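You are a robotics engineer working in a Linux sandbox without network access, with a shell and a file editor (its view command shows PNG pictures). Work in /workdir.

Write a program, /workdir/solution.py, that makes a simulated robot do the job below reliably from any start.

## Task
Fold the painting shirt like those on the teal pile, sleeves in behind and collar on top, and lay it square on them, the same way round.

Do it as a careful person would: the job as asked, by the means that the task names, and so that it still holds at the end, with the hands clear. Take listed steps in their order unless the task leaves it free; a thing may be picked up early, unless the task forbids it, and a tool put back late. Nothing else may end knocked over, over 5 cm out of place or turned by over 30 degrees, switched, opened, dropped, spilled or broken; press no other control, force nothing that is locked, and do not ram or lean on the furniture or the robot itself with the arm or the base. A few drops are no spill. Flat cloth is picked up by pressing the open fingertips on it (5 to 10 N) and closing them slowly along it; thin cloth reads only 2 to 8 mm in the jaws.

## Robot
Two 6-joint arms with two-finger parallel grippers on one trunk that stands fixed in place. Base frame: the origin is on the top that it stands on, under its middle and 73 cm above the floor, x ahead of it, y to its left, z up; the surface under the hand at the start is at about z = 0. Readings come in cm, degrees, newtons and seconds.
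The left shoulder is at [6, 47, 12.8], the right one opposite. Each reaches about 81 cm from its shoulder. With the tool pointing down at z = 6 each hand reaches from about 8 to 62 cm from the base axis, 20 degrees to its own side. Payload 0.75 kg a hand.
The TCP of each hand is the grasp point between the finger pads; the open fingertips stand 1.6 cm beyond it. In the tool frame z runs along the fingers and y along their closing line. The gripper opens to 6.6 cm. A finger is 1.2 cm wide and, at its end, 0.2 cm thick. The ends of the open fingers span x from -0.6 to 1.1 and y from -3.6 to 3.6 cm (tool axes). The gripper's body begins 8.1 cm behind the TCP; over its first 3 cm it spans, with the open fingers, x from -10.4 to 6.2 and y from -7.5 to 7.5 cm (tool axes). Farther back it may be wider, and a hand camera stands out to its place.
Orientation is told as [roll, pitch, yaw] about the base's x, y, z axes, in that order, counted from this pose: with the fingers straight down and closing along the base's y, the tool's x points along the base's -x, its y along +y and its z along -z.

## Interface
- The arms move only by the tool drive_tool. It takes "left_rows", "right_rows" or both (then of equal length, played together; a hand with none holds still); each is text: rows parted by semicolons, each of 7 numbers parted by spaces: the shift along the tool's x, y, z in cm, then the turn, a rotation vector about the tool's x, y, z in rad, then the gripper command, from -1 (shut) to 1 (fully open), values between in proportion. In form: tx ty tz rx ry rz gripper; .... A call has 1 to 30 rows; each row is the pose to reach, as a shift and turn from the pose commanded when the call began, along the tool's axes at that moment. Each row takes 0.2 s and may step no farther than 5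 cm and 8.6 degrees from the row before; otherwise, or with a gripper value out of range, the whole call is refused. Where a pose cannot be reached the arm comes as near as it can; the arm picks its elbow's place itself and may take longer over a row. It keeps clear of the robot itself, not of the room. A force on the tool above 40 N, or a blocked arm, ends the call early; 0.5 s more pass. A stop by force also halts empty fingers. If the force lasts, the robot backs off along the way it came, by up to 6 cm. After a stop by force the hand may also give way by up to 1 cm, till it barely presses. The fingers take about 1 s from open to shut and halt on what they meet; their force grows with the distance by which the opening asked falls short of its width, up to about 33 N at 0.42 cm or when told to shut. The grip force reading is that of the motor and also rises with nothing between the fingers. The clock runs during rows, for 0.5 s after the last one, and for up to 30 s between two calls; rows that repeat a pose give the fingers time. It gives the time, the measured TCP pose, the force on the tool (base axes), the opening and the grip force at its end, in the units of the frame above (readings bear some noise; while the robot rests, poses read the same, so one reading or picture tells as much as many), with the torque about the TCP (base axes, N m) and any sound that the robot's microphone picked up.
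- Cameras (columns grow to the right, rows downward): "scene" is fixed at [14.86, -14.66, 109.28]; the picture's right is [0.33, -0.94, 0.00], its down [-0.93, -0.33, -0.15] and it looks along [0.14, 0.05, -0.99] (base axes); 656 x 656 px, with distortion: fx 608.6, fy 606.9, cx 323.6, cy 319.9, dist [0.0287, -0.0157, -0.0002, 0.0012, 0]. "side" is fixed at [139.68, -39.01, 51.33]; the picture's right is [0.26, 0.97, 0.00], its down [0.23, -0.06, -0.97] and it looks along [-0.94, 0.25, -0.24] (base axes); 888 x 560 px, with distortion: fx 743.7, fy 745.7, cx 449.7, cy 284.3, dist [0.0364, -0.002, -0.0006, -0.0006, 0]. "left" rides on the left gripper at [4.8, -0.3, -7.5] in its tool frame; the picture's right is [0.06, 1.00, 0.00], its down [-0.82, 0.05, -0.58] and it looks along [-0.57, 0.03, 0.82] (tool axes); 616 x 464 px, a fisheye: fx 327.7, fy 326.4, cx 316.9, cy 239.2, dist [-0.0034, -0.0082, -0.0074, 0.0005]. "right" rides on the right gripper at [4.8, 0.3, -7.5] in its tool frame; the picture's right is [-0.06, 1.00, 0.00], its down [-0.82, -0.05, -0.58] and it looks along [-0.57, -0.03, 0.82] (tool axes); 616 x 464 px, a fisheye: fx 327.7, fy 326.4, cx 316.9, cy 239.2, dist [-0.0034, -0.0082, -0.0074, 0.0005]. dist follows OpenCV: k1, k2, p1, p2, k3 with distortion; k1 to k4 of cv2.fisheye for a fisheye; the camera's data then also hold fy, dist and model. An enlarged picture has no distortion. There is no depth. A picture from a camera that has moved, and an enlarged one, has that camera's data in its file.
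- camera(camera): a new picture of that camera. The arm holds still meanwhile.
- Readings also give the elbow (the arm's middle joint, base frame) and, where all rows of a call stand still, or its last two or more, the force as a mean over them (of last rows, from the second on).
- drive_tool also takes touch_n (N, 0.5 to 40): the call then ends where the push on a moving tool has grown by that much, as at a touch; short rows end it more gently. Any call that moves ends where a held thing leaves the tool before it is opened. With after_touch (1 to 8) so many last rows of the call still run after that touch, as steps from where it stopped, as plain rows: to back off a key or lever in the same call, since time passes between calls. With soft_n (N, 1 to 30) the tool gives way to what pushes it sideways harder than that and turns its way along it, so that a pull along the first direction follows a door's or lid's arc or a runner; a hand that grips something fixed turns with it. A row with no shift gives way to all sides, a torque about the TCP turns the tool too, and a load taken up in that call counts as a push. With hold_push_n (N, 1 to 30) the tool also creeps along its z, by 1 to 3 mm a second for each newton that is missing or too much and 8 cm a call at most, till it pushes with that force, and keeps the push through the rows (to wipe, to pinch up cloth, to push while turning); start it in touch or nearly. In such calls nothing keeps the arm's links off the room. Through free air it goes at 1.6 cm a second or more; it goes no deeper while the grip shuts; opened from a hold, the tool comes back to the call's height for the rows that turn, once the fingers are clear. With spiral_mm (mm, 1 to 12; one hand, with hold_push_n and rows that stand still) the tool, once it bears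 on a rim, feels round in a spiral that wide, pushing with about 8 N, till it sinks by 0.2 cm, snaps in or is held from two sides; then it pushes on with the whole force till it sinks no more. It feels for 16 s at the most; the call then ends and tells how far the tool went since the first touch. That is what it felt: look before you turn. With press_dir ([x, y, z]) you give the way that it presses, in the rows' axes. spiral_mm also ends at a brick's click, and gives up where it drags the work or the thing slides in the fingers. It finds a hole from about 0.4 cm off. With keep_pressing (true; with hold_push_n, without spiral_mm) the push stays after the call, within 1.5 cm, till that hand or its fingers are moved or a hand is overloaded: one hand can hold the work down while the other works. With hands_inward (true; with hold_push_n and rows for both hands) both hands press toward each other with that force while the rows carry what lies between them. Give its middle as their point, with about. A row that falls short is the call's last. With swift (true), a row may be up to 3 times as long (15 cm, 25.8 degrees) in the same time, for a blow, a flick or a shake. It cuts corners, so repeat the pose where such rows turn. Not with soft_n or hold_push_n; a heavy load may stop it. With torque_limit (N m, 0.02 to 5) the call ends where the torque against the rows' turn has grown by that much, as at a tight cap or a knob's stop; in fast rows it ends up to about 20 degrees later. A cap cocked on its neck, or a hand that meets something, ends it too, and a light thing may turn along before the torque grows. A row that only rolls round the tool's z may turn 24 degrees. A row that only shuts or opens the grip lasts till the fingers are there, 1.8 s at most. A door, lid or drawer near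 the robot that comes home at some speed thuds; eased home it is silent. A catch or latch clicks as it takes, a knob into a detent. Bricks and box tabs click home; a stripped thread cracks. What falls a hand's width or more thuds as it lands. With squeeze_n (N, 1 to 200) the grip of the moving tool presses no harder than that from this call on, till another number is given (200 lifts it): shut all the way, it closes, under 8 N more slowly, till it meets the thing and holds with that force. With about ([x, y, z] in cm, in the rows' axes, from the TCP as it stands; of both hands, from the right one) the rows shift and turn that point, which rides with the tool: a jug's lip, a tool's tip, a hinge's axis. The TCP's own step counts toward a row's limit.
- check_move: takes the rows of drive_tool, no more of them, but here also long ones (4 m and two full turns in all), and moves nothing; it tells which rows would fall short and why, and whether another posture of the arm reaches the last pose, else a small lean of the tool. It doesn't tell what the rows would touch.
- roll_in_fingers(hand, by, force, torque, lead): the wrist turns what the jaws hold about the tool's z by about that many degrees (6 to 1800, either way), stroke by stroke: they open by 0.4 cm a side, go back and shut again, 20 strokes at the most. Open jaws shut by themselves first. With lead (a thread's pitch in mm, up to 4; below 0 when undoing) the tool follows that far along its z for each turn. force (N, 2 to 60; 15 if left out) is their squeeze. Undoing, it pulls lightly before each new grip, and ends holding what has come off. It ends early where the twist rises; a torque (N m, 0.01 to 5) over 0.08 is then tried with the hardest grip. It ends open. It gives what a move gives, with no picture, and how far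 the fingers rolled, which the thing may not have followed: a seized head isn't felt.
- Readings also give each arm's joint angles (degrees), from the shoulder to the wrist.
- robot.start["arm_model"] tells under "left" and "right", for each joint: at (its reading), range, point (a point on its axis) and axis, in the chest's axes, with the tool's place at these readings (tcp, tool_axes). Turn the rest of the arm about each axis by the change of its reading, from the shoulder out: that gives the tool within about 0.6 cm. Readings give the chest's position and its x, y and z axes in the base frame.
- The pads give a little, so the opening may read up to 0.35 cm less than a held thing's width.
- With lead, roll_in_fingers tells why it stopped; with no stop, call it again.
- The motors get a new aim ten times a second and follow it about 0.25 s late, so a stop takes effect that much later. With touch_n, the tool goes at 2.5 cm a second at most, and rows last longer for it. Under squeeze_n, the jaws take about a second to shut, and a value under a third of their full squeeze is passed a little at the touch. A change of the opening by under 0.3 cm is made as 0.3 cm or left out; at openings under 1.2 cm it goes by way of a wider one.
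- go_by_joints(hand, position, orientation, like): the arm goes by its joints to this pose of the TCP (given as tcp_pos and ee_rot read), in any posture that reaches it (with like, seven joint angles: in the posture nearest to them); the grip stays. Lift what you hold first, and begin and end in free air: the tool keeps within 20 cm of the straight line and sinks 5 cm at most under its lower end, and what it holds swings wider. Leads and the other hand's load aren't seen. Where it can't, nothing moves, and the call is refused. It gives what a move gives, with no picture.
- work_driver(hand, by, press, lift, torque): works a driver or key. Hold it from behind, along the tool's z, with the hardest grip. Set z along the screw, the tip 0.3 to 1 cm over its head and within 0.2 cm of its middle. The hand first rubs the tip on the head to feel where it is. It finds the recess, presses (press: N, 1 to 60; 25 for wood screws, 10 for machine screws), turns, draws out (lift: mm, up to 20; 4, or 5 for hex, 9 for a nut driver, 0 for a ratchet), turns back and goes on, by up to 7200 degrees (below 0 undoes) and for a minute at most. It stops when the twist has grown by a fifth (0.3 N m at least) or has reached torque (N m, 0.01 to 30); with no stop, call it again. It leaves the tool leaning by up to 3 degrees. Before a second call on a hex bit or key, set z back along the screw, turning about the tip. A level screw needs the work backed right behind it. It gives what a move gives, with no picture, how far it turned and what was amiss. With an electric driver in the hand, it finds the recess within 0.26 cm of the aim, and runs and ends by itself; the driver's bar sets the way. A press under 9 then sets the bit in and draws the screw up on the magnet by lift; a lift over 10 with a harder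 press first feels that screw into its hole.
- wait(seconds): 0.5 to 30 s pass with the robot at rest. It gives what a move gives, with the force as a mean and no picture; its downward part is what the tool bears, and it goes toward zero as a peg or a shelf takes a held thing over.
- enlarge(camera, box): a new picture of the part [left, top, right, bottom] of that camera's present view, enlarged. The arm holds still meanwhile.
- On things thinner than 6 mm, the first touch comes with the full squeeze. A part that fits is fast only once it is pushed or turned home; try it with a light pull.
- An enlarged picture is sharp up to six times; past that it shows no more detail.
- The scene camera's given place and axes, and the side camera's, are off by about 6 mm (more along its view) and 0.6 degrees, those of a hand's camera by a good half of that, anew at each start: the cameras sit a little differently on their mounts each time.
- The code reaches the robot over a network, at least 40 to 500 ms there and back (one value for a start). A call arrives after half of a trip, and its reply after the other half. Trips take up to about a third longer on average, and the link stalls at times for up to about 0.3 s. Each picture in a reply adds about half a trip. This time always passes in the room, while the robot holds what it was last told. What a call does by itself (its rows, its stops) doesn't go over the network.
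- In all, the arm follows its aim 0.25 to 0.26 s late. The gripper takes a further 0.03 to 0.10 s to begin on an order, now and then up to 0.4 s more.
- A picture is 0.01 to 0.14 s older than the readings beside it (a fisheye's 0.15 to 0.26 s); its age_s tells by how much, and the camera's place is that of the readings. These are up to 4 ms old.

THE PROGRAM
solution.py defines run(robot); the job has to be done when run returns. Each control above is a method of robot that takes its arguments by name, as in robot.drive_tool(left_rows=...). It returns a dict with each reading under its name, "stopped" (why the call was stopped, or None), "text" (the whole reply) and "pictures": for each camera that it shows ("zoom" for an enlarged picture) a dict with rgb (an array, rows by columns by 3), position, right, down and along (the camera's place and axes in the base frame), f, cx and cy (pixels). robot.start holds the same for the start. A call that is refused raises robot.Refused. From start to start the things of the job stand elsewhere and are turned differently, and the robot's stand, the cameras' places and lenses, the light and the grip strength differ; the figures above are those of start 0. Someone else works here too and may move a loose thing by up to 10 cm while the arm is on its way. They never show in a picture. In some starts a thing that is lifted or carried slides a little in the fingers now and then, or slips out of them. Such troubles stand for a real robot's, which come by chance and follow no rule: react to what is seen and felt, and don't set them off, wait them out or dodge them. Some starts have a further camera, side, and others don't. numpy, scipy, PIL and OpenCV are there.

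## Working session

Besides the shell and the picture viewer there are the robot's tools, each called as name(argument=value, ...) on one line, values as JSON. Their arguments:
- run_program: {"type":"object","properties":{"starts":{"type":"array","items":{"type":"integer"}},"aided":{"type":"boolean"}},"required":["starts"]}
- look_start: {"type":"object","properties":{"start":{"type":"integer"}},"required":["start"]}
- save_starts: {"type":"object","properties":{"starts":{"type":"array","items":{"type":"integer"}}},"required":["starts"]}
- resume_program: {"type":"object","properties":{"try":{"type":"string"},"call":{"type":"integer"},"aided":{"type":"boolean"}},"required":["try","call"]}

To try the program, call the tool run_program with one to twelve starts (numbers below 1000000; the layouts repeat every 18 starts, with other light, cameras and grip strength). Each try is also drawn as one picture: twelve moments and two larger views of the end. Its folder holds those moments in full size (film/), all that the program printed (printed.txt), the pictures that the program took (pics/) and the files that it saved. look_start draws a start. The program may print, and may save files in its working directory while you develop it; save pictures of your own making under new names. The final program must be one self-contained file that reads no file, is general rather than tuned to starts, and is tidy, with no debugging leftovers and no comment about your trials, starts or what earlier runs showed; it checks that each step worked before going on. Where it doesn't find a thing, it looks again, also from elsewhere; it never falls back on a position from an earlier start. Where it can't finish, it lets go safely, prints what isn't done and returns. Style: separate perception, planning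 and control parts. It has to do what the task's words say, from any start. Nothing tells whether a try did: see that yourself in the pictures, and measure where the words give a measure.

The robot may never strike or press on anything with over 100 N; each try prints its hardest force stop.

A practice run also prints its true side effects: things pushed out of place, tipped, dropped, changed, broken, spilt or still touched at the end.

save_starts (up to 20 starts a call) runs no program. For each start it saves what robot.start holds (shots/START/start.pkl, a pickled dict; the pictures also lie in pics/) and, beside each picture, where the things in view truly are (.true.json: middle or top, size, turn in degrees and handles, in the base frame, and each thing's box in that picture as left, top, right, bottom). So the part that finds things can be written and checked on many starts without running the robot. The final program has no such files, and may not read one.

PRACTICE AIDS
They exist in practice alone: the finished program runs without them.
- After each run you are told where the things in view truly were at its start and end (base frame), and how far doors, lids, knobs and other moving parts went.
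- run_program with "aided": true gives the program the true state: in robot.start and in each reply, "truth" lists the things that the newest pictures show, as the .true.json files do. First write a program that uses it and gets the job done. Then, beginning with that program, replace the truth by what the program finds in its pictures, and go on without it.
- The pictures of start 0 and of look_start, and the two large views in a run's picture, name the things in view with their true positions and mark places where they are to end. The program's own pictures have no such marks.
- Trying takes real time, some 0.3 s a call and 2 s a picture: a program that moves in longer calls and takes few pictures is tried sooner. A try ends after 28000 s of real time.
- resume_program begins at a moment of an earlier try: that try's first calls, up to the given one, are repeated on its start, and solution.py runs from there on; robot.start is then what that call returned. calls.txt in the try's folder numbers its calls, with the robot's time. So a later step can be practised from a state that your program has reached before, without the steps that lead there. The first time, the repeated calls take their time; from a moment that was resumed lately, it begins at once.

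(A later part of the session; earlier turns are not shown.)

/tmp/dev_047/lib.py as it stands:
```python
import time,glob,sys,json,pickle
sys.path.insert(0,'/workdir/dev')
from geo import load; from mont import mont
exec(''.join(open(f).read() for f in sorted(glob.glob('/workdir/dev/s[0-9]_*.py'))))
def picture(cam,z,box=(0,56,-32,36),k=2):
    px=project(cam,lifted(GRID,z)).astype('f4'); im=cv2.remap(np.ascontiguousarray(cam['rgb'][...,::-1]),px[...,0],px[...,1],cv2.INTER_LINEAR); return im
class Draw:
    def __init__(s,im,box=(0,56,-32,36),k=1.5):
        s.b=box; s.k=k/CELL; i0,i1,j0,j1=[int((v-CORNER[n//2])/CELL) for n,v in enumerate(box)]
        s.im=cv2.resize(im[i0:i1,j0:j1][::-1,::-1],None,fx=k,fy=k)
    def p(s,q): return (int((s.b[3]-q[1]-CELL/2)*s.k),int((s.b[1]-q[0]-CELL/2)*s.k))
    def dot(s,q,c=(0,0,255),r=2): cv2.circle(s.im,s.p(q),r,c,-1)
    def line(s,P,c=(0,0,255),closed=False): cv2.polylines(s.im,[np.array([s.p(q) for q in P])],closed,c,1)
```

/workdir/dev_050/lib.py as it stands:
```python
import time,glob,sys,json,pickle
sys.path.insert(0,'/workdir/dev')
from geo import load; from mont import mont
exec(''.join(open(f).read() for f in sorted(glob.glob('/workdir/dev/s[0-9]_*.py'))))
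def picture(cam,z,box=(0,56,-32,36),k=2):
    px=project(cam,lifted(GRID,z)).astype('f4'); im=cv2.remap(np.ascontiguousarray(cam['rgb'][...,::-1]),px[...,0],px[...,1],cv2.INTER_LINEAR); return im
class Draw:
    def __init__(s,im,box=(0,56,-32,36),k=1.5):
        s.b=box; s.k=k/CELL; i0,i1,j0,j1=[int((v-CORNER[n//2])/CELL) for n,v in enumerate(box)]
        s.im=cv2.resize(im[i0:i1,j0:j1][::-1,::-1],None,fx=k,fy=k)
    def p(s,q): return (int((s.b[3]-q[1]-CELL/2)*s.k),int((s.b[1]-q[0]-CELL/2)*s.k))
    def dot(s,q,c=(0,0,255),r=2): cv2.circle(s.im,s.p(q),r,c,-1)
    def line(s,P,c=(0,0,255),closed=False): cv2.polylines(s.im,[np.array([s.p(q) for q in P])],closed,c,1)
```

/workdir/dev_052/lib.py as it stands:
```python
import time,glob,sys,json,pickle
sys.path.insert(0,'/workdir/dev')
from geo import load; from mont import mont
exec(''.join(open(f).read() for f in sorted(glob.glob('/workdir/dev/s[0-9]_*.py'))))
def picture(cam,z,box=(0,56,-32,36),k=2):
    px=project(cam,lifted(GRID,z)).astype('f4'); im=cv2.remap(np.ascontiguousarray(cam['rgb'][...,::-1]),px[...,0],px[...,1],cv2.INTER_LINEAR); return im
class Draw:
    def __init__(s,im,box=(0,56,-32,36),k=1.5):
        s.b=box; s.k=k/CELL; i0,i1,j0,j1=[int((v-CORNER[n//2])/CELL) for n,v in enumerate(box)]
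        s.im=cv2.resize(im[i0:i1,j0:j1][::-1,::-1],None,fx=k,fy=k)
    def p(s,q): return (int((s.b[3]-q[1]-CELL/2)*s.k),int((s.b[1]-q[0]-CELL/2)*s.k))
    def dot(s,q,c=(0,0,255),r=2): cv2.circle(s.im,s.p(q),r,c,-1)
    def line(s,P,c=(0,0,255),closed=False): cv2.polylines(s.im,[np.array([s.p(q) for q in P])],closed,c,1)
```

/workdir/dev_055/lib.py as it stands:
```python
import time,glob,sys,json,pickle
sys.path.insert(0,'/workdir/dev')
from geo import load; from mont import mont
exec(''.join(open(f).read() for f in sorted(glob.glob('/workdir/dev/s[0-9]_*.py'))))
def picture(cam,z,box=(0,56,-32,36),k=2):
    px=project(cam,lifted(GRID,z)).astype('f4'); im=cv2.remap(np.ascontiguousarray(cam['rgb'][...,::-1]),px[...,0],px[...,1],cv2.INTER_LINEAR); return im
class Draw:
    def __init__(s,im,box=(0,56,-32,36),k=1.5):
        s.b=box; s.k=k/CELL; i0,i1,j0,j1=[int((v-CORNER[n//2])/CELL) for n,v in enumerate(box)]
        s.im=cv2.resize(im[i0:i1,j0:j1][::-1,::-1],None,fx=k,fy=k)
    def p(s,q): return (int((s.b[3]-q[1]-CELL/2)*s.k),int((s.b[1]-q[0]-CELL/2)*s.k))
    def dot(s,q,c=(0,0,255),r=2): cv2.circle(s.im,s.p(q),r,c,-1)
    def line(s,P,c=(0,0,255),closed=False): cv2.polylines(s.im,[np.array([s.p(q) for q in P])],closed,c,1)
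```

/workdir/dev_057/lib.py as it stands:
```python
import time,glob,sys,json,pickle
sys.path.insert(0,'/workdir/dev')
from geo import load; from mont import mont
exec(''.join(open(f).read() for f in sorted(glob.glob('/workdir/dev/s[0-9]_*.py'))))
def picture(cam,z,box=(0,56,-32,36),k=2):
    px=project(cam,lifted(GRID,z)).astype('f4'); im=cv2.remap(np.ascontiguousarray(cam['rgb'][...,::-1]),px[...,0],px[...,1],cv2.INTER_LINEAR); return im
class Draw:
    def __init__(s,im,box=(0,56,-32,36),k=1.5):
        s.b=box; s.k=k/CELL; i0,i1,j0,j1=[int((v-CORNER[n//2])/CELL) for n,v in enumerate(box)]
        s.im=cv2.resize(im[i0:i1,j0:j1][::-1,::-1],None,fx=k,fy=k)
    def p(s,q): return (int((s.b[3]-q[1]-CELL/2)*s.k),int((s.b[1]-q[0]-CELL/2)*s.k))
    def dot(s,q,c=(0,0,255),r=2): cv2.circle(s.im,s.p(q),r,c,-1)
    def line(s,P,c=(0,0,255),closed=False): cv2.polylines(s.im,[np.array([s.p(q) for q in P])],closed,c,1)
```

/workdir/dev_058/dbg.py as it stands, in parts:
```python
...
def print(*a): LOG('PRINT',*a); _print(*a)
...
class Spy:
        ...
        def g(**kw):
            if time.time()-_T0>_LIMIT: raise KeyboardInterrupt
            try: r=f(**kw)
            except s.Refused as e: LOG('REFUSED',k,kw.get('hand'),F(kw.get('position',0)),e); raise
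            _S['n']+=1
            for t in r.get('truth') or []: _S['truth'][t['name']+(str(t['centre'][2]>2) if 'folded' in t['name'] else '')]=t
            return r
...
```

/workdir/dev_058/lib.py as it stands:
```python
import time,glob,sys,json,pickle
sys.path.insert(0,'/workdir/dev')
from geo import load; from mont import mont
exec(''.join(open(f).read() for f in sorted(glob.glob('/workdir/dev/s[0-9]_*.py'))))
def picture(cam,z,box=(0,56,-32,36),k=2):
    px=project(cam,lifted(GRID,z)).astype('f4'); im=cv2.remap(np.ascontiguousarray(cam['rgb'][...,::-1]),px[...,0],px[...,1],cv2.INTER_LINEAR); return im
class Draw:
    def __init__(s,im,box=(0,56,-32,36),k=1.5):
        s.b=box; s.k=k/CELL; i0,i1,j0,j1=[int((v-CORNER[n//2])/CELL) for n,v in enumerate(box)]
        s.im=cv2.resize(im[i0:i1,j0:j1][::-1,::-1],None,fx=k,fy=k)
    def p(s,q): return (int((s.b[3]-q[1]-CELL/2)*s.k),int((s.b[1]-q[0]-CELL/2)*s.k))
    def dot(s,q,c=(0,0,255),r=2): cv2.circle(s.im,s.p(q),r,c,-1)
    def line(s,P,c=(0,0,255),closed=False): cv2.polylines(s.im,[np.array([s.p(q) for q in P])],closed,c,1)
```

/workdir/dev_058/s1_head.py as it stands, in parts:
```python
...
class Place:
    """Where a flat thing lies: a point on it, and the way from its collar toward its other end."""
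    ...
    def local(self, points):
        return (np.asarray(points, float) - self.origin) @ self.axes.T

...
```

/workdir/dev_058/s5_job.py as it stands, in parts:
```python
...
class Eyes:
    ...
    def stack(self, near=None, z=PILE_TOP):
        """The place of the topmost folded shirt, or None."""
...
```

```bash
cd /workdir; python3 - <<'E'
import cv2,numpy as np
d='runs/058_start16/'
v=cv2.imread(d+'v185_lay_on_pile.png'); H,W=v.shape[:2]
x0,x1,y0,y1=0,50,-34,16
v=v[int(H-(x1+8)*8):int(H-(x0+8)*8),int(W-(y1+50)*8):int(W-(y0+50)*8)]
v=cv2.resize(v,(600,600))
w=[cv2.resize(cv2.imread(d+n),(300,300)) for n in ('w189_lay_on_pile.png','w190_lay_on_pile.png','w218_let_go.png','w219_let_go.png')]
cv2.imwrite('dev/m1.png',np.hstack([v,np.vstack([np.hstack(w[:2]),np.hstack(w[2:])])]))
E
sed -n 205,232p runs/058_start16/log.txt | cut -c1-260; for s in 12 13 14 15 17 18 19 20 21 22 23; do echo "# $s"; sed -n '/== lay_on_pile/,$p' runs/058_start$s/log.txt | grep "shift \[\|pinched" | grep -v wrist| tr '\n' ' ' | cut -c1-420; echo; done
```

```text
== lay_on_pile #184 t366 real 1369
look #185 area 409 true mid[16.6,-12.4,1.2] corners[[11.2,-20.7,1.0],[6.7,-12.3,0.8],[13.9,-13.9,0.5],[15.7,-13.2,0.5]] neck[6.2,-16.8,0.2] top3.4 open0.29
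box [15.6,-12.0,27.2] [21.7,19.7] out 0.6 ['[40.7,2.9,28.0]', '[41.9,2.4,32.0]']
PACKET [15.5,-12.1,27.2] [21.9,19.7] flower [5.0,0.5] length 0.43 width 0.32 sticking out 0.37 hollow 0.53 fold 0.13 off the middle 0.23 ridges 0.33 creased flower 0.76
CHECK the folded shirt isn't neat length 0.43 width 0.32 sticking out 0.37 hollow 0.53 fold 0.13 off the middle 0.23 ridges 0.33 creased flower 0.76
    drive #188 t373.6 n5  l tip[22.1,-0.8,4.4] err[0.1,0.0,-0.1] F[1.0,-2.0,4.0] o6.59 r tip[28.4,-13.6,4.5] err[0.0,-0.3,0.0] F[1.0,0.0,3.0] o6.55 
  shift [-0.5,1.25]
  shift [-0.25,-0.5]
    drive #191 t375.9 n2  l tip[22.0,-0.7,2.9] err[0.1,0.0,-0.1] F[4.0,-10.0,-2.0] o5.00 r tip[28.3,-13.6,2.9] err[-0.1,-0.3,-0.1] F[1.0,0.0,4.0] o4.96 
    drive #192 t376.9 n1  l tip[21.9,-0.6,1.7] err[0.1,0.3,-0.1] F[-1.0,-1.0,3.0] o5.00 r tip[28.4,-13.5,1.8] err[-0.1,-0.4,0.0] F[1.0,1.0,3.0] o4.96 
    drive #193 t379.4 n8 8.0 l tip[22.0,-0.6,0.3] err[0.1,0.2,-1.5] F[-1.0,5.0,14.0] o4.98 
    drive #194 t381.0 n4 8.0 l tip[20.8,-1.0,0.2] err[1.4,0.4,-1.6] F[8.0,-2.0,8.0] o0.13 
  pinched l[19.5,-1.1,0.3] want[19.5,-1.3] lean[5.0,-25.0] o0.13
    drive #195 t382.2 n2  l tip[20.7,-0.7,0.2] err[-0.2,0.3,-0.2] F[-3.0,6.0,-1.0] o3.04 
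    drive #196 t384.7 n8 8.0 r tip[28.4,-13.4,0.8] err[-0.1,-0.2,-1.0] F[-1.0,-2.0,12.0] o5.00 
    drive #197 t386.4 n4 8.0 r tip[26.7,-14.3,0.8] err[0.4,-0.0,-1.0] F[8.0,5.0,8.0] o0.70 
  pinched r[26.2,-14.5,0.8] want[26.2,-14.5] lean[-13.0,26.0] o0.70
    drive #198 t387.6 n2  l tip[21.9,-1.0,3.3] err[0.0,-0.2,0.4] F[-1.0,1.0,-5.0] o5.04 
    drive #199 t388.6 n1  l tip[21.9,-0.5,1.8] err[-0.1,0.1,0.0] F[0.0,-2.0,3.0] o5.04 
    drive #200 t391.1 n8 8.0 l tip[22.0,-0.5,0.5] err[0.0,0.1,-1.3] F[-2.0,4.0,11.0] o5.00 
    drive #201 t392.7 n4 8.0 l tip[20.8,-0.7,0.2] err[1.3,0.4,-1.6] F[10.0,-7.0,3.0] o0.13 
  pinched l[19.5,-1.0,0.5] want[19.5,-1.3] lean[-2.0,-26.0] o0.13
    drive #202 t394.1 n2  l tip[21.0,-0.8,0.6] err[0.0,-0.0,0.1] F[-4.0,6.0,0.0] o3.04 
    drive #203 t395.4 n2  l tip[22.1,-0.7,3.2] err[0.2,0.0,0.3] F[-0.0,2.0,-6.0] o5.04 
    drive #204 t396.4 n1  l tip[22.1,-0.7,2.0] err[0.3,0.1,0.2] F[1.0,-2.0,4.0] o5.04 
    drive #205 t398.9 n8 8.0 l tip[22.0,-0.7,0.4] err[0.2,0.1,-1.4] F[-1.0,4.0,14.0] o5.04 
    drive #206 t400.5 n4 8.0 l tip[20.5,-1.1,0.3] err[1.1,0.2,-1.5] F[5.0,2.0,11.0] o0.17 
  pinched l[19.5,-1.3,0.4] want[19.5,-1.3] lean[11.0,-24.0] o0.17
# 12
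  shift [-0.5,0.75]   shift [-0.25,-0.75]   pinched l[19.9,-2.0,0.3] want[19.9,-2.0] lean[5.0,-25.0] o0.52   pinched r[26.4,-15.0,0.1] want[26.3,-15.1] lean[-13.0,26.0] o0.52 

# 13
  shift [-0.5,1.0]   shift [-0.0,-0.25]   pinched l[19.5,-1.5,0.3] want[19.4,-1.5] lean[5.0,-25.0] o0.20   pinched r[27.0,-14.3,0.6] want[27.0,-14.4] lean[-14.0,24.0] o0.70   pinched l[19.4,-1.2,0.6] want[19.4,-1.5] lean[-2.0,-26.0] o0.39 

# 14
  shift [0.5,0.75]   shift [0.25,-0.25]   pinched l[18.7,-1.3,1.1] want[18.5,-1.1] lean[5.0,-25.0] o0.37   pinched r[25.1,-13.9,1.4] want[25.1,-13.9] lean[-13.0,26.0] o0.70 

# 15
  shift [-0.75,-0.75]   shift [-0.5,-0.25]   pinched l[19.0,-1.1,0.9] want[18.8,-0.5] lean[5.0,-25.0] o0.60   pinched r[25.8,-13.9,0.9] want[25.7,-14.1] lean[-13.0,26.0] o0.66 

# 17
  shift [-0.75,0.75]   shift [0.25,-0.0]   pinched l[18.9,-2.3,0.5] want[18.9,-2.1] lean[5.0,-25.0] o0.59   pinched r[23.5,-14.6,1.1] want[23.4,-14.9] lean[-10.0,28.0] o0.65 

# 18
  shift [-1.0,0.5]   shift [-0.5,-0.5]   pinched l[18.9,-1.2,1.3] want[18.9,-1.0] lean[5.0,-25.0] o0.62   pinched r[24.0,-12.9,0.4] want[24.0,-13.1] lean[-11.0,27.0] o0.64 

# 19
  shift [-0.5,1.0]   shift [-0.25,-0.5]   pinched l[17.0,-0.1,0.7] want[17.1,-0.2] lean[5.0,-25.0] o0.50   pinched r[24.9,-11.8,1.1] want[24.9,-11.9] lean[-16.0,23.0] o0.53 

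# 20
  shift [-1.0,0.25]   shift [-0.0,-0.0]   pinched l[17.8,-1.4,0.7] want[17.9,-1.4] lean[5.0,-25.0] o0.45   pinched r[24.9,-13.3,1.0] want[24.8,-13.4] lean[-14.0,25.0] o0.72 

# 21
  shift [-0.75,1.5]   shift [-0.25,0.25]   pinched l[18.8,-2.7,0.4] want[18.8,-2.6] lean[5.0,-25.0] o0.46   pinched r[25.9,-13.4,0.8] want[25.8,-13.6] lean[-15.0,24.0] o0.48 

# 22
  shift [-0.0,-0.0]   shift [0.25,-1.75]   pinched l[17.9,-1.4,0.2] want[17.9,-1.5] lean[5.0,-25.0] o0.39   pinched r[26.3,-13.3,1.1] want[26.3,-13.4] lean[-16.0,23.0] o0.62 

# 23
  shift [-0.75,-0.25]   shift [-0.0,0.5]   pinched l[19.3,-4.3,1.7] want[19.2,-4.1] lean[5.0,-25.0] o0.54   pinched r[25.4,-15.6,0.6] want[25.4,-15.8] lean[-11.0,21.0] o0.68 
```

View /workdir/dev/m1.png

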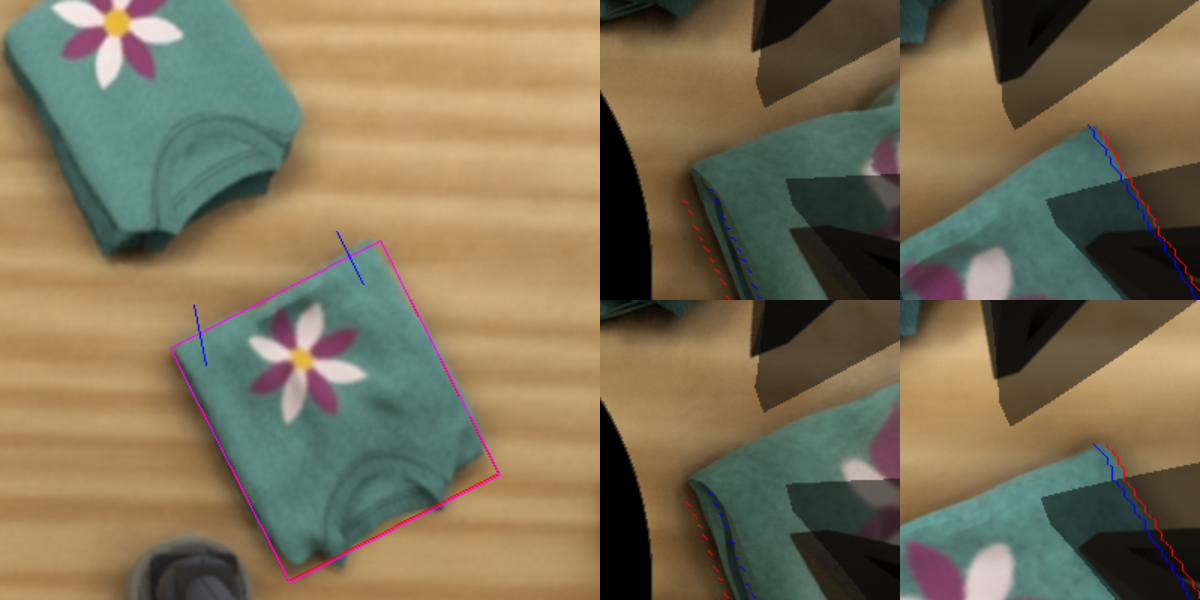

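```bash
cd /workdir/dev; cat t10.py; cat t17.py; for s in 12 13 14 15 17 18 19 20 21 22 23; do echo "# $s"; grep -h "^stack" ../runs/058_start$s/log.txt | tail -1; sed -n '/== lay_on_pile/,$p' ../runs/058_start$s/log.txt | grep "^PACKET\|^ONPILE\|^FINAL\|^MISS" | cut -c1-200; done
```

```text
from lib import *
import re,ast,os
run=sys.argv[1]; ims=[]
for d in sorted(glob.glob(f'/workdir/runs/{run}_start*'),key=lambda d:int(d.split('start')[1])):
    L=open(d+'/log.txt').read()
    if 'ONPILE' not in L: continue
    err=np.array(ast.literal_eval(re.search(r'calib \d+ (\S+)',L)[1])); P=sorted(glob.glob(d+'/pics/*.png')); names=[p.split('_')[-1][:-4] for p in P]
    V=[v for v in sorted(glob.glob(d+'/v*.png')) if 'laid' not in v]; j=[i for i,v in enumerate(V) if 'lay_on_pile' in v][int(os.environ.get('J',1))]; k=[i for i,n in enumerate(names) if n=='scene'][j+3]
    cam=adjusted(load(P[k]),err); view=TopView.of(cam,STACK_TOP); mask=view.shirt(); f=footprint(mask,cam['position'],STACK_TOP)
    on=re.search(r'ONPILE.*',L)[0]; pk=re.findall(r'PACKET.*',L[:L.index('ONPILE')])[-1]
    p=fit_packet(view,f); b=fit_box(f,p.place.heading)
    print(d.split('start')[1],'cut',len(view.cut_off(mask)),'table',*pk.split()[2:5],'| stack',np.round([*p.place.origin,p.place.heading],1),np.round(2*p.half,1),np.round(p.place.local(p.flower.origin),1),'out %.1f'%b.sticking_out,re.search(r'mid\S+',on)[0],re.search(r'neck\S+',on)[0],on[on.index("['"):])
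    D=Draw(picture(cam,STACK_TOP),box=(24,62,-14,24),k=2.4); D.line(outline(f),(255,0,0),True); D.line(p.place.points(p.half*[[1,1],[1,-1],[-1,-1],[-1,1]]),(255,0,255),True)
    for t,c in zip(re.findall(r"'(\[[^']*\])'",on),((0,255,255),(0,0,255))):
        v=ast.literal_eval(t); D.line(Place(np.array(v[:2]),v[2]).points(PILE_HALF*[[1,1],[1,-1],[-1,-1],[-1,1]]),c,True)
    ims.append(D.im)
while len(ims)%4: ims.append(0*ims[0])
cv2.imwrite('m1.png',np.vstack([np.hstack(ims[i:i+4]) for i in range(0,len(ims),4)]))
"""each push: felt height, heights on the way, shear of the pile before/after"""
from lib import *
import re,ast
A=ast.literal_eval
for d in sorted(glob.glob(f'/workdir/runs/{sys.argv[1]}_start*'),key=lambda d:int(d.split('start')[1])):
    T=open(d+'/log.txt').read(); L=T.splitlines(); print('##',d.split('start')[1],re.search(r'VARIANT.*?(\S+)$',T,re.M)[1])
    def shear(l):
        m=re.search(r"\['(\[.*?\])', '(\[.*?\])'\]",l)
        if m: b,t=A(m[1]),A(m[2]); return np.array([*Place(np.array(b[:2]),b[2]).local(t[:2]),t[2]-b[2]]),b
    last=None
    for i,l in enumerate(L):
        if l.startswith(('stack','box')) and shear(l): last=shear(l)
        if l.startswith('pushes') and 'None' not in l:
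            j=next((j for j in range(i+1,len(L)) if L[j].startswith(('stack','box'))),None)
            if j is None: continue
            dr=[x for x in L[i:j] if 'drive #' in x]; g=lambda x:(A(re.search(r'tip(\S+)',x)[1]),A(re.search(r' F(\S+)',x)[1]))
            k=[n for n,x in enumerate(dr) if ' 3.0 ' in x]
            if not k: continue
            k=k[0]; now=shear(L[j]); t0=g(dr[k])[0]
            print('  ',l[7:].split('|')[0].split('->')[0].ljust(30),'at',np.round(t0[:2]).astype(int),'felt %.1f'%t0[2],'z',[g(x)[0][2] for x in dr[k+2:k+5] if g(x)[0][2]<4],'F',[int(np.linalg.norm(g(x)[1][:2])) for x in dr[k+3:k+4]],'dshear',(now[0]-last[0]).round(1),'STOP' if any('stopped' in x for x in dr) else '')
# 12
stack [40.8,3.6,33.0] true ['[39.7,3.3,32.0]', '[40.7,3.2,32.0]']
PACKET [16.0,-12.4,26.4] [21.3,19.6] flower [4.3,0.1] length 0.68 width 0.29 sticking out 0.42 hollow 0.45 fold 0.08 off the middle 0.05 ridges 0.18 creased flower 0.78
MISS [-0.3,-0.3] [0.44] ['[39.7,3.3,32.0]', '[40.7,3.2,32.0]'] REL mid[-5.5,0.1] hem[[-12.8,-3.9],[-11.8,5.8]] cuffs[[-7.9,3.3],[-8.2,0.9]] neck[-13.7,1.0] top14.5
MISS [0.7,0.2] [0.45] ['[39.7,3.3,32.0]', '[40.7,3.2,32.0]'] REL mid[-3.1,0.1] hem[[-11.3,-4.1],[-10.4,5.9]] cuffs[[-6.1,3.2],[-6.0,0.8]] neck[-13.2,0.8] top9.5
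ONPILE [-0.5,-0.3,-1.2] REL mid[-0.3,-0.3] hem[[-8.7,-4.5],[-7.8,5.8]] cuffs[[-3.6,2.9],[-3.3,0.5]] neck[-11.6,0.7] top7.4 ['[39.7,3.3,32.0]', '[40.7,3.2,32.0]']
PACKET [40.3,3.1,29.8] [21.3,19.7] flower [4.4,0.1] length 0.66 width 0.32 sticking out 0.19 hollow 0.40 fold 0.03 off the middle 0.06 ridges 0.02 creased flower 0.75
FINAL REL mid[-0.3,-0.1] hem[[-8.7,-4.4],[-7.8,5.9]] cuffs[[-3.7,3.0],[-3.4,0.6]] neck[-11.7,0.7] top7.3 [34.0,42.4,-17.0] home [33.1,43.0,-23.0]
# 13
stack [41.7,4.1,29.2] true ['[40.9,4.1,30.0]', '[42.1,4.1,28.0]']
PACKET [16.2,-12.6,30.9] [21.9,19.7] flower [4.8,0.1] length 0.43 width 0.34 sticking out 0.32 hollow 0.61 fold 0.04 off the middle 0.03 ridges 0.72 creased flower 0.84
MISS [0.0,-0.4] [0.41] ['[40.9,4.1,30.0]', '[42.1,4.1,28.0]'] REL mid[-5.5,-0.1] hem[[-13.0,-5.4],[-13.4,4.9]] cuffs[[-8.0,-0.2],[-4.5,-6.1]] neck[-14.7,-0.3] top14.4
MISS [0.5,0.2] [0.42] ['[40.9,4.1,30.0]', '[42.1,4.1,28.0]'] REL mid[-2.7,-0.7] hem[[-10.9,-6.3],[-11.6,4.1]] cuffs[[-5.8,-0.9],[-1.7,-6.7]] neck[-13.0,-1.1] top9.8
ONPILE [-0.5,-1.0,3.8] REL mid[0.0,-1.3] hem[[-8.3,-7.0],[-9.1,3.5]] cuffs[[-3.5,-1.4],[0.8,-7.1]] neck[-11.2,-2.3] top7.5 ['[40.9,4.1,30.0]', '[42.1,4.1,28.0]']
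PACKET [41.9,3.1,33.0] [21.2,19.7] flower [4.7,0.1] length 0.72 width 0.32 sticking out 0.39 hollow 0.40 fold 0.12 off the middle 0.04 ridges 0.15 creased flower 0.76
FINAL REL mid[-0.2,-0.1] hem[[-8.5,-5.8],[-9.3,4.8]] cuffs[[-3.7,-0.3],[0.5,-6.0]] neck[-11.5,-1.0] top7.5 [31.6,40.3,-0.4] home [30.1,39.8,-7.4]
# 14
stack [38.7,4.4,29.7] true ['[38.0,4.9,31.0]', '[39.0,4.3,29.0]']
PACKET [14.9,-11.5,27.6] [21.0,19.3] flower [5.2,-0.3] length 0.78 width 0.16 sticking out 0.15 hollow 0.42 fold 0.40 off the middle 0.14 ridges 0.44 creased flower 0.87
MISS [0.0,-0.4] [0.33] ['[38.0,4.9,31.0]', '[39.0,4.3,29.0]'] REL mid[-5.6,0.0] hem[[-14.0,-4.8],[-13.4,4.8]] cuffs[[-7.6,5.4],[-5.2,-1.7]] neck[-14.1,0.5] top13.2
MISS [0.5,-0.1] [0.32] ['[38.0,4.9,31.0]', '[39.0,4.3,29.0]'] REL mid[-3.0,-0.2] hem[[-11.9,-5.1],[-12.3,4.6]] cuffs[[-5.6,5.2],[-2.7,-1.8]] neck[-13.4,0.1] top8.6
ONPILE [0.3,-0.5,1.0] REL mid[-0.0,-0.7] hem[[-8.7,-6.2],[-10.0,3.7]] cuffs[[-3.5,4.6],[-0.0,-2.3]] neck[-10.5,-1.3] top7.4 ['[38.0,4.9,31.0]', '[39.1,4.3,29.0]']
PACKET [38.9,3.8,29.7] [20.8,19.6] flower [5.7,-0.1] length 0.87 width 0.30 sticking out 0.24 hollow 0.47 fold 0.68 off the middle 0.03 ridges 0.09 creased flower 0.78
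FINAL REL mid[-0.3,0.9] hem[[-9.2,-4.0],[-10.3,5.4]] cuffs[[-3.5,6.0],[-0.2,-0.7]] neck[-11.0,0.7] top7.5 [34.4,38.2,8.6] home [34.5,38.8,14.6]
# 15
stack [40.4,6.3,33.2] true ['[39.3,6.2,30.0]', '[40.3,5.9,33.0]']
PACKET [14.9,-11.4,27.2] [22.0,20.2] flower [5.2,-0.6] length 0.39 width 0.53 sticking out 0.42 hollow 0.54 fold 0.21 off the middle 0.32 ridges 0.50 creased flower 0.76
MISS [-0.3,0.2] [0.32] ['[39.3,6.2,30.0]', '[40.3,5.9,33.0]'] REL mid[-5.1,-1.4] hem[[-12.5,-6.7],[-13.0,3.9]] cuffs[[-7.6,-2.2],[-3.1,-0.5]] neck[-13.4,-3.4] top14.3
MISS [1.2,0.3] [0.4] ['[39.3,6.2,30.0]', '[40.3,5.9,33.0]'] REL mid[-2.9,-1.0] hem[[-11.6,-6.3],[-12.3,4.7]] cuffs[[-6.2,-1.6],[-0.9,-0.1]] neck[-13.3,-2.7] top8.9
ONPILE [0.8,-1.2,10.0] REL mid[1.1,-1.3] hem[[-8.0,-6.5],[-9.0,4.7]] cuffs[[-2.8,-1.8],[2.7,-0.3]] neck[-9.8,-3.5] top7.5 ['[39.3,6.2,30.0]', '[40.4,5.9,33.0]']
PACKET [40.9,5.6,41.1] [21.9,20.2] flower [5.9,-0.9] length 0.44 width 0.54 sticking out 1.13 hollow 0.57 fold 0.55 off the middle 0.45 ridges 0.83 creased flower 0.81
FINAL REL mid[0.5,-1.4] hem[[-8.9,-6.1],[-9.3,4.6]] cuffs[[-3.2,-2.0],[2.5,-0.6]] neck[-10.5,-3.1] top7.4 [33.5,37.1,-18.1] home [34.2,38.4,-21.1]
# 17
stack [41.4,-2.0,14.6] true ['[40.5,-2.2,14.0]', '[41.3,-1.8,14.0]']
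PACKET [13.8,-11.4,19.9] [21.0,18.8] flower [4.8,0.0] length 0.80 width 0.04 sticking out 0.31 hollow 0.58 fold 0.23 off the middle 0.01 ridges 0.28 creased flower 1.11
MISS [-0.2,-0.3] [0.27,0.21] ['[40.5,-2.2,14.0]', '[41.3,-1.8,14.0]'] REL mid[-5.6,-0.1] hem[[-13.9,-4.9],[-13.8,3.5]] cuffs[[-6.0,0.6],[-7.0,-7.7]] neck[-14.7,-0.2] top13.7
MISS [0.5,-0.1] [0.32] ['[40.5,-2.2,14.0]', '[41.3,-1.8,14.0]'] REL mid[-3.3,-0.3] hem[[-12.3,-5.0],[-13.0,3.4]] cuffs[[-3.9,0.5],[-4.9,-7.8]] neck[-13.8,-0.2] top9.2
ONPILE [-0.3,0.1,-2.1] REL mid[-0.5,-0.5] hem[[-9.7,-5.0],[-10.8,3.3]] cuffs[[-1.7,0.3],[-2.6,-7.9]] neck[-11.5,-0.2] top8.3 ['[40.5,-2.2,14.0]', '[41.3,-1.8,14.0]']
PACKET [40.9,-2.2,16.5] [21.5,19.3] flower [5.1,-0.1] length 0.58 width 0.18 sticking out 0.28 hollow 0.42 fold 0.24 off the middle 0.07 ridges 0.24 creased flower 0.88
FINAL REL mid[-0.6,-0.3] hem[[-9.8,-4.9],[-11.0,3.3]] cuffs[[-1.8,0.3],[-2.6,-7.7]] neck[-11.6,-0.2] top8.3 [35.2,43.9,10.4] home [35.8,44.9,0.4]
# 18
stack [39.3,3.4,24.4] true ['[38.2,4.4,25.0]', '[39.4,4.1,24.0]']
PACKET [13.9,-10.5,23.0] [21.7,18.2] flower [5.4,-0.7] length 0.50 width 0.29 sticking out 0.30 hollow 0.44 fold 0.36 off the middle 0.37 ridges 0.55 creased flower 0.85
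MISS [-0.5,0.7] [0.36] ['[38.2,4.4,25.0]', '[39.4,4.1,24.0]'] REL mid[-5.7,-1.0] hem[[-13.8,-3.2],[-12.7,3.2]] cuffs[[-11.1,3.4],[-2.9,-6.9]] neck[-14.4,-1.8] top14.7
MISS [0.7,0.0] [0.31] ['[38.2,4.4,25.0]', '[39.4,4.1,24.0]'] REL mid[-3.2,-0.0] hem[[-12.4,-2.3],[-11.5,4.1]] cuffs[[-9.1,4.3],[0.3,-6.0]] neck[-13.6,-1.2] top10.1
ONPILE [-0.5,-0.1,0.7] REL mid[-0.5,-0.3] hem[[-9.9,-2.4],[-9.0,4.1]] cuffs[[-6.6,4.1],[2.9,-6.2]] neck[-11.4,-1.2] top7.8 ['[38.2,4.4,25.0]', '[39.4,4.1,23.0]']
PACKET [38.7,3.5,27.1] [20.6,18.9] flower [5.4,-1.4] length 0.96 width 0.01 sticking out 0.17 hollow 0.42 fold 0.58 off the middle 0.71 ridges 0.31 creased flower 0.97
FINAL REL mid[-2.1,2.3] hem[[-11.4,-0.3],[-10.8,6.3]] cuffs[[-8.4,6.6],[1.5,-3.6]] neck[-12.8,0.9] top7.7 [32.7,46.4,10.2] home [34.1,47.0,15.2]
# 19
stack [39.5,6.4,38.7] true ['[37.7,7.6,42.0]', '[39.1,6.4,38.0]']
PACKET [14.5,-11.1,34.5] [21.4,18.7] flower [4.3,-0.2] length 0.64 width 0.10 sticking out 0.66 hollow 0.36 fold 0.10 off the middle 0.12 ridges 0.94 creased flower 0.83
MISS [-0.4,-0.6] [0.35] ['[37.7,7.6,42.0]', '[39.1,6.4,38.0]'] REL mid[-5.3,-0.1] hem[[-12.4,-2.6],[-10.8,9.4]] cuffs[[-9.0,4.9],[-4.4,-0.5]] neck[-13.5,-0.6] top14.2
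MISS [1.2,0.6] [0.38] ['[37.7,7.6,42.0]', '[39.1,6.4,38.0]'] REL mid[-3.7,-0.2] hem[[-11.8,-2.9],[-10.2,9.1]] cuffs[[-8.1,4.7],[-3.5,-0.6]] neck[-13.3,-1.0] top9.3
ONPILE [0.6,-1.0,6.2] REL mid[0.5,-0.7] hem[[-7.9,-3.3],[-6.2,8.9]] cuffs[[-4.3,4.5],[0.2,-0.9]] neck[-10.3,-1.8] top7.4 ['[37.7,7.6,42.0]', '[39.1,6.4,38.0]']
PACKET [39.5,6.4,42.9] [21.3,20.6] flower [4.8,-1.1] length 0.68 width 0.73 sticking out 0.33 hollow 0.44 fold 0.17 off the middle 0.54 ridges 1.27 creased flower 0.91
FINAL REL mid[-0.2,2.7] hem[[-8.5,-0.1],[-7.4,12.1]] cuffs[[-5.2,7.7],[-0.5,2.4]] neck[-11.3,1.1] top7.4 [31.4,48.2,-21.3] home [31.0,47.9,-7.3]
# 20
stack [40.9,5.4,35.4] true ['[40.4,5.7,33.0]', '[41.3,5.3,35.0]']
PACKET [14.3,-12.0,30.5] [22.0,18.7] flower [5.1,-0.5] length 0.38 width 0.10 sticking out 0.32 hollow 0.59 fold 0.15 off the middle 0.26 ridges 0.19 creased flower 0.79
MISS [-0.4,-0.2] [0.29] ['[40.4,5.7,33.0]', '[41.3,5.3,35.0]'] REL mid[-5.6,-0.3] hem[[-12.4,-2.8],[-12.5,2.6]] cuffs[[-11.3,3.9],[-8.1,-5.1]] neck[-13.4,-1.6] top14.0
MISS [1.1,0.0] [0.32] ['[40.4,5.7,33.0]', '[41.3,5.3,35.0]'] REL mid[-3.5,-0.1] hem[[-11.1,-3.1],[-11.2,2.3]] cuffs[[-9.8,3.6],[-6.1,-5.0]] neck[-13.1,-2.2] top8.9
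ONPILE [0.2,-1.1,8.3] REL mid[-0.3,-0.8] hem[[-8.3,-3.7],[-8.6,1.7]] cuffs[[-7.2,3.0],[-3.1,-5.6]] neck[-11.4,-3.4] top7.6 ['[40.8,5.7,34.0]', '[41.6,5.4,36.0]']
PACKET [41.3,4.6,46.7] [21.4,19.4] flower [5.4,-1.1] length 0.63 width 0.19 sticking out 1.22 hollow 0.61 fold 0.41 off the middle 0.55 ridges 0.15 creased flower 0.79
FINAL REL mid[-0.6,-0.4] hem[[-8.5,-3.1],[-8.7,2.1]] cuffs[[-7.3,3.5],[-3.5,-5.2]] neck[-11.8,-2.5] top7.6 [29.9,43.9,-7.4] home [30.9,42.9,-11.4]
# 21
stack [40.5,4.3,42.4] true ['[40.2,5.0,39.0]', '[40.6,4.4,41.0]']
PACKET [15.7,-12.9,33.2] [21.4,17.7] flower [4.9,-0.7] length 0.63 width 0.49 sticking out 0.32 hollow 0.34 fold 0.21 off the middle 0.34 ridges 0.91 creased flower 0.78
MISS [0.0,-0.3] [0.4] ['[40.2,5.0,39.0]', '[40.6,4.4,41.0]'] REL mid[-5.5,0.0] hem[[-12.0,-2.7],[-13.1,3.4]] cuffs[[-6.6,5.6],[-7.4,-2.1]] neck[-14.5,-1.1] top13.7
MISS [0.6,0.2] [0.41] ['[40.2,5.0,39.0]', '[40.7,4.4,41.0]'] REL mid[-3.0,-0.1] hem[[-10.3,-3.1],[-11.8,3.1]] cuffs[[-4.6,5.3],[-5.0,-2.3]] neck[-13.2,-1.5] top9.2
ONPILE [-0.4,-0.6,6.0] REL mid[-0.5,-0.3] hem[[-8.4,-3.1],[-9.6,3.2]] cuffs[[-2.4,5.3],[-2.9,-2.3]] neck[-11.5,-1.9] top7.3 ['[40.2,5.0,39.0]', '[40.7,4.4,41.0]']
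PACKET [40.2,3.8,45.5] [21.2,18.4] flower [5.1,-0.9] length 0.71 width 0.20 sticking out 0.70 hollow 0.48 fold 0.31 off the middle 0.45 ridges 0.99 creased flower 0.84
FINAL REL mid[-0.8,0.4] hem[[-8.5,-2.1],[-9.7,3.9]] cuffs[[-2.5,5.9],[-3.0,-1.4]] neck[-11.8,-0.7] top7.3 [38.5,34.8,-8.8] home [38.8,34.1,-4.8]
# 22
stack [40.5,4.5,31.1] true ['[39.7,3.5,30.0]', '[41.1,3.5,30.0]']
PACKET [16.0,-12.6,36.0] [20.9,19.1] flower [5.9,-1.2] length 0.82 width 0.08 sticking out 0.21 hollow 0.41 fold 0.75 off the middle 0.61 ridges 1.00 creased flower 0.73
MISS [-0.2,-0.4] [0.31] ['[39.7,3.5,30.0]', '[41.1,3.5,30.0]'] REL mid[-5.5,0.6] hem[[-13.3,0.5],[-13.4,5.6]] cuffs[[-9.0,2.3],[-5.1,-4.8]] neck[-13.9,0.7] top15.1
MISS [1.1,-0.2] [0.32] ['[39.7,3.5,30.0]', '[41.1,3.5,30.0]'] REL mid[-3.4,0.3] hem[[-12.5,-0.1],[-12.7,4.9]] cuffs[[-7.8,1.9],[-3.1,-5.1]] neck[-13.4,-0.0] top10.5
ONPILE [-0.4,-0.6,2.7] REL mid[-0.3,-0.7] hem[[-9.8,-1.2],[-10.0,3.9]] cuffs[[-5.1,1.0],[-0.2,-6.0]] neck[-10.8,-1.4] top7.4 ['[39.7,3.5,30.0]', '[41.1,3.5,30.0]']
PACKET [40.3,3.5,30.8] [21.0,18.9] flower [6.3,-0.7] length 0.79 width 0.01 sticking out 0.35 hollow 0.39 fold 0.90 off the middle 0.37 ridges 0.09 creased flower 0.73
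FINAL REL mid[-1.1,1.3] hem[[-10.5,0.6],[-10.9,5.6]] cuffs[[-5.8,2.8],[-0.8,-4.1]] neck[-11.5,0.3] top7.3 [28.3,38.8,-14.0] home [30.3,38.9,-1.0]
# 23
stack [38.2,1.6,31.6] true ['[37.2,2.6,30.0]', '[38.4,2.3,31.0]']
PACKET [15.2,-14.2,28.4] [21.7,18.1] flower [5.2,-0.7] length 0.49 width 0.33 sticking out 0.36 hollow 0.57 fold 0.24 off the middle 0.34 ridges 0.41 creased flower 0.76
MISS [-0.3,0.4] [0.37] ['[37.2,2.6,30.0]', '[38.4,2.3,31.0]'] REL mid[-5.5,-0.6] hem[[-13.5,-2.6],[-13.3,4.0]] cuffs[[-7.6,2.6],[-2.5,0.2]] neck[-14.3,-1.8] top14.1
MISS [0.4,-0.1] [0.27] ['[37.2,2.6,30.0]', '[38.4,2.3,31.0]'] REL mid[-2.7,-0.2] hem[[-11.6,-2.4],[-11.7,4.4]] cuffs[[-5.2,2.9],[0.3,0.7]] neck[-12.9,-1.6] top9.6
ONPILE [0.4,-0.5,2.8] REL mid[0.3,-0.3] hem[[-9.1,-2.0],[-8.5,4.9]] cuffs[[-2.4,3.0],[2.7,0.4]] neck[-10.4,-1.1] top7.7 ['[37.2,2.6,30.0]', '[38.4,2.3,31.0]']
PACKET [37.9,1.5,32.4] [21.0,18.6] flower [5.9,-1.0] length 0.80 width 0.11 sticking out 0.39 hollow 0.41 fold 0.73 off the middle 0.52 ridges 0.10 creased flower 0.89
FINAL REL mid[-0.2,1.3] hem[[-9.5,-0.9],[-9.2,6.1]] cuffs[[-3.0,4.5],[2.3,2.0]] neck[-11.0,0.1] top7.7 [29.8,33.2,-6.3] home [28.3,33.9,-9.3]
```

```bash
cd /workdir; B=20,58,-22,22 S=0.95 C=4 python3 dev/b.py 058 laid -1
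```

```text
(no output)
```

View /workdir/dev/m1.png

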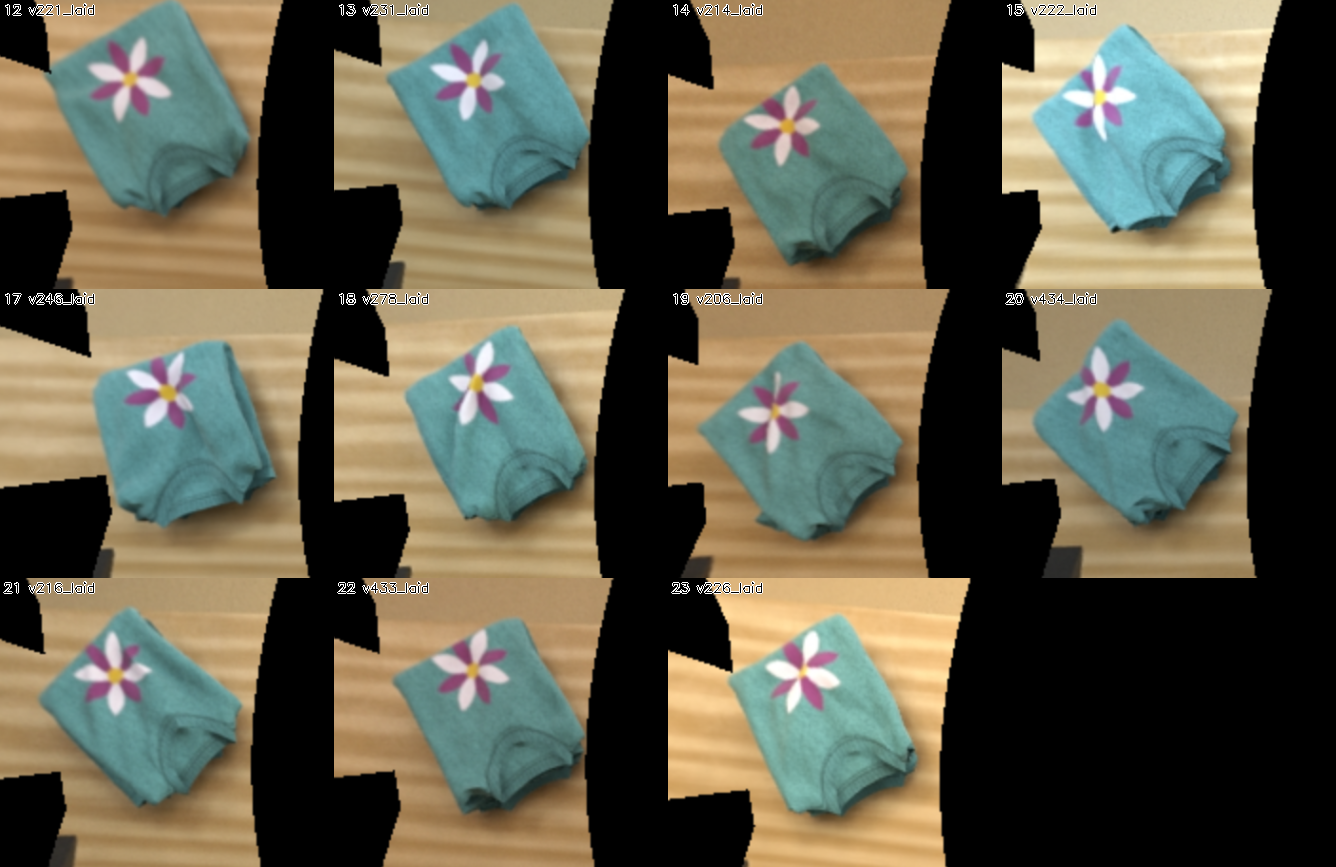

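```bash
cd /workdir/dev; cat > t18.py <<'E'
"""neck offset within the packet: after the half fold, after the tow, on the pile; dock geometry"""
from lib import *
import re,ast
A=ast.literal_eval
for run in sys.argv[1:]:
 for d in sorted(glob.glob(f'/workdir/runs/{run}_start*'),key=lambda d:int(d.split('start')[1])):
    L=open(d+'/log.txt').read().splitlines(); rows=[]; look=None; stack=None; step=''
    for l in L:
        if l.startswith('=='): step=l.split()[1]
        if l.startswith('look') and 'neck' in l: look=l
        if l.startswith('stack [') : stack=l
        if l.startswith('STRIP') and look:
            p=A(l.split()[1]); P=Place(np.array(p[:2]),p[2]); g=lambda k:np.array(A(re.search(k+r'(\S+)',look)[1]))[...,:2]
            rows=['strip %+.1f'%(P.local(g('neck'))[1]-P.local(g('mid'))[1])]
        if l.startswith('PACKET') and look:
            p=A(l.split()[1]); P=Place(np.array(p[:2]),p[2]); g=lambda k:np.array(A(re.search(k+r'(\S+)',look)[1]))[...,:2]
            rows.append('h%4.0f n%+.1f f%+.1f'%(p[2],P.local(g('neck'))[1]-P.local(g('mid'))[1],A(l.split()[4])[1])); last=P; lastmid=g('mid'); lastneck=g('neck')
        if l.startswith('ONPILE'):
            t=A(re.findall(r"'(\[[^']*\])'",stack)[1]); T=Place(np.array(t[:2]),t[2]); s=A(stack.split()[1])
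            print(run,d.split('start')[1],' | '.join(rows[:3]),'| dock dh %+.0f (seen %+.0f) mid %s neck %s'%(last.heading-T.heading,s[2]-t[2],T.local(lastmid).round(1),T.local(lastneck).round(1)),'->',l.split()[1],re.search(r'mid\S+',l)[0],re.search(r'neck\S+',l)[0]); break
E
python3 t18.py 056 057 058
```

```text
057 32 strip -0.3 | h 177 n-0.7 f-0.6 | h  36 n-0.3 f-0.3 | dock dh +6 (seen +0) mid [-28.4  -2.9] neck [-39.9  -4.3] -> [2.0,1.7,-2.2] mid[0.7,1.8] neck[-9.4,0.2]
058 12 strip -0.6 | h-178 n+0.8 f+0.2 | h  25 n+0.9 f+0.1 | dock dh -6 (seen +1) mid [-28.9  -0.4] neck [-40.1   1.8] -> [-0.5,-0.3,-1.2] mid[-0.3,-0.3] neck[-11.6,0.7]
058 13 strip -0.1 | h-179 n+0.4 f+0.1 | h  31 n+0.6 f+0.1 | dock dh +3 (seen +1) mid [-29.5  -3. ] neck [-41.2  -3. ] -> [-0.5,-1.0,3.8] mid[0.0,-1.3] neck[-11.2,-2.3]
058 14 strip -0.7 | h 178 n+0.6 f-0.3 | h  28 n+0.4 f-0.3 | dock dh -1 (seen +1) mid [-28.   -2.9] neck [-39.1  -2.2] -> [0.3,-0.5,1.0] mid[-0.0,-0.7] neck[-10.5,-1.3]
058 15 strip +0.2 | h-173 n+0.0 f-0.3 | h  27 n-0.4 f-0.6 | dock dh -6 (seen +0) mid [-29.9  -1.7] neck [-41.4  -0.9] -> [0.8,-1.2,10.0] mid[1.1,-1.3] neck[-9.8,-3.5]
058 16 strip -0.6 | h-180 n+1.4 f+0.7 | h  27 n+0.8 f+0.5 | dock dh -5 (seen +1) mid [-29.3   0.9] neck [-40.4   2.6] -> [-30.5,3.3,-8.9] mid[-29.7,1.0] neck[-40.9,3.0]
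058 17 strip -0.3 | h-177 n+0.4 f-0.2 | h  20 n+0.6 f+0.0 | dock dh +6 (seen +1) mid [-28.6  -2.6] neck [-39.9  -3.1] -> [-0.3,0.1,-2.1] mid[-0.5,-0.5] neck[-11.5,-0.2]
058 18 strip +0.3 | h-177 n-0.1 f-1.1 | h  23 n+0.2 f-0.7 | dock dh -1 (seen +0) mid [-28.  -3.] neck [-39.1  -2.5] -> [-0.5,-0.1,0.7] mid[-0.5,-0.3] neck[-11.4,-1.2]
058 19 strip -0.3 | h-178 n+1.0 f-0.6 | h  35 n+1.2 f-0.3 | dock dh -4 (seen +1) mid [-29.6   1.1] neck [-40.    2.9] -> [0.6,-1.0,6.2] mid[0.5,-0.7] neck[-10.3,-1.8]
058 20 strip +0.3 | h-174 n-0.4 f-0.5 | h  30 n-0.4 f-0.5 | dock dh -4 (seen +0) mid [-31.2   1.2] neck [-42.8   1.8] -> [0.2,-1.1,8.3] mid[-0.3,-0.8] neck[-11.4,-3.4]
058 21 strip -0.4 | h-178 n+0.1 f-1.0 | h  33 n+0.3 f-0.7 | dock dh -8 (seen +1) mid [-29.6   3.2] neck [-41.2   5.1] -> [-0.4,-0.6,6.0] mid[-0.5,-0.3] neck[-11.5,-1.9]
058 22 strip +0.0 | h-179 n-0.1 f-0.5 | h  15 n-0.1 f-0.8 | dock dh +6 (seen +1) mid [-29.5  -2.6] neck [-40.1  -3.6] -> [-0.4,-0.6,2.7] mid[-0.3,-0.7] neck[-10.8,-1.4]
058 23 strip -0.5 | h-178 n-0.1 f-1.0 | h  28 n-0.1 f-0.7 | dock dh -3 (seen +1) mid [-26.9  -2.1] neck [-38.1  -1.7] -> [0.4,-0.5,2.8] mid[0.3,-0.3] neck[-10.4,-1.1]
```

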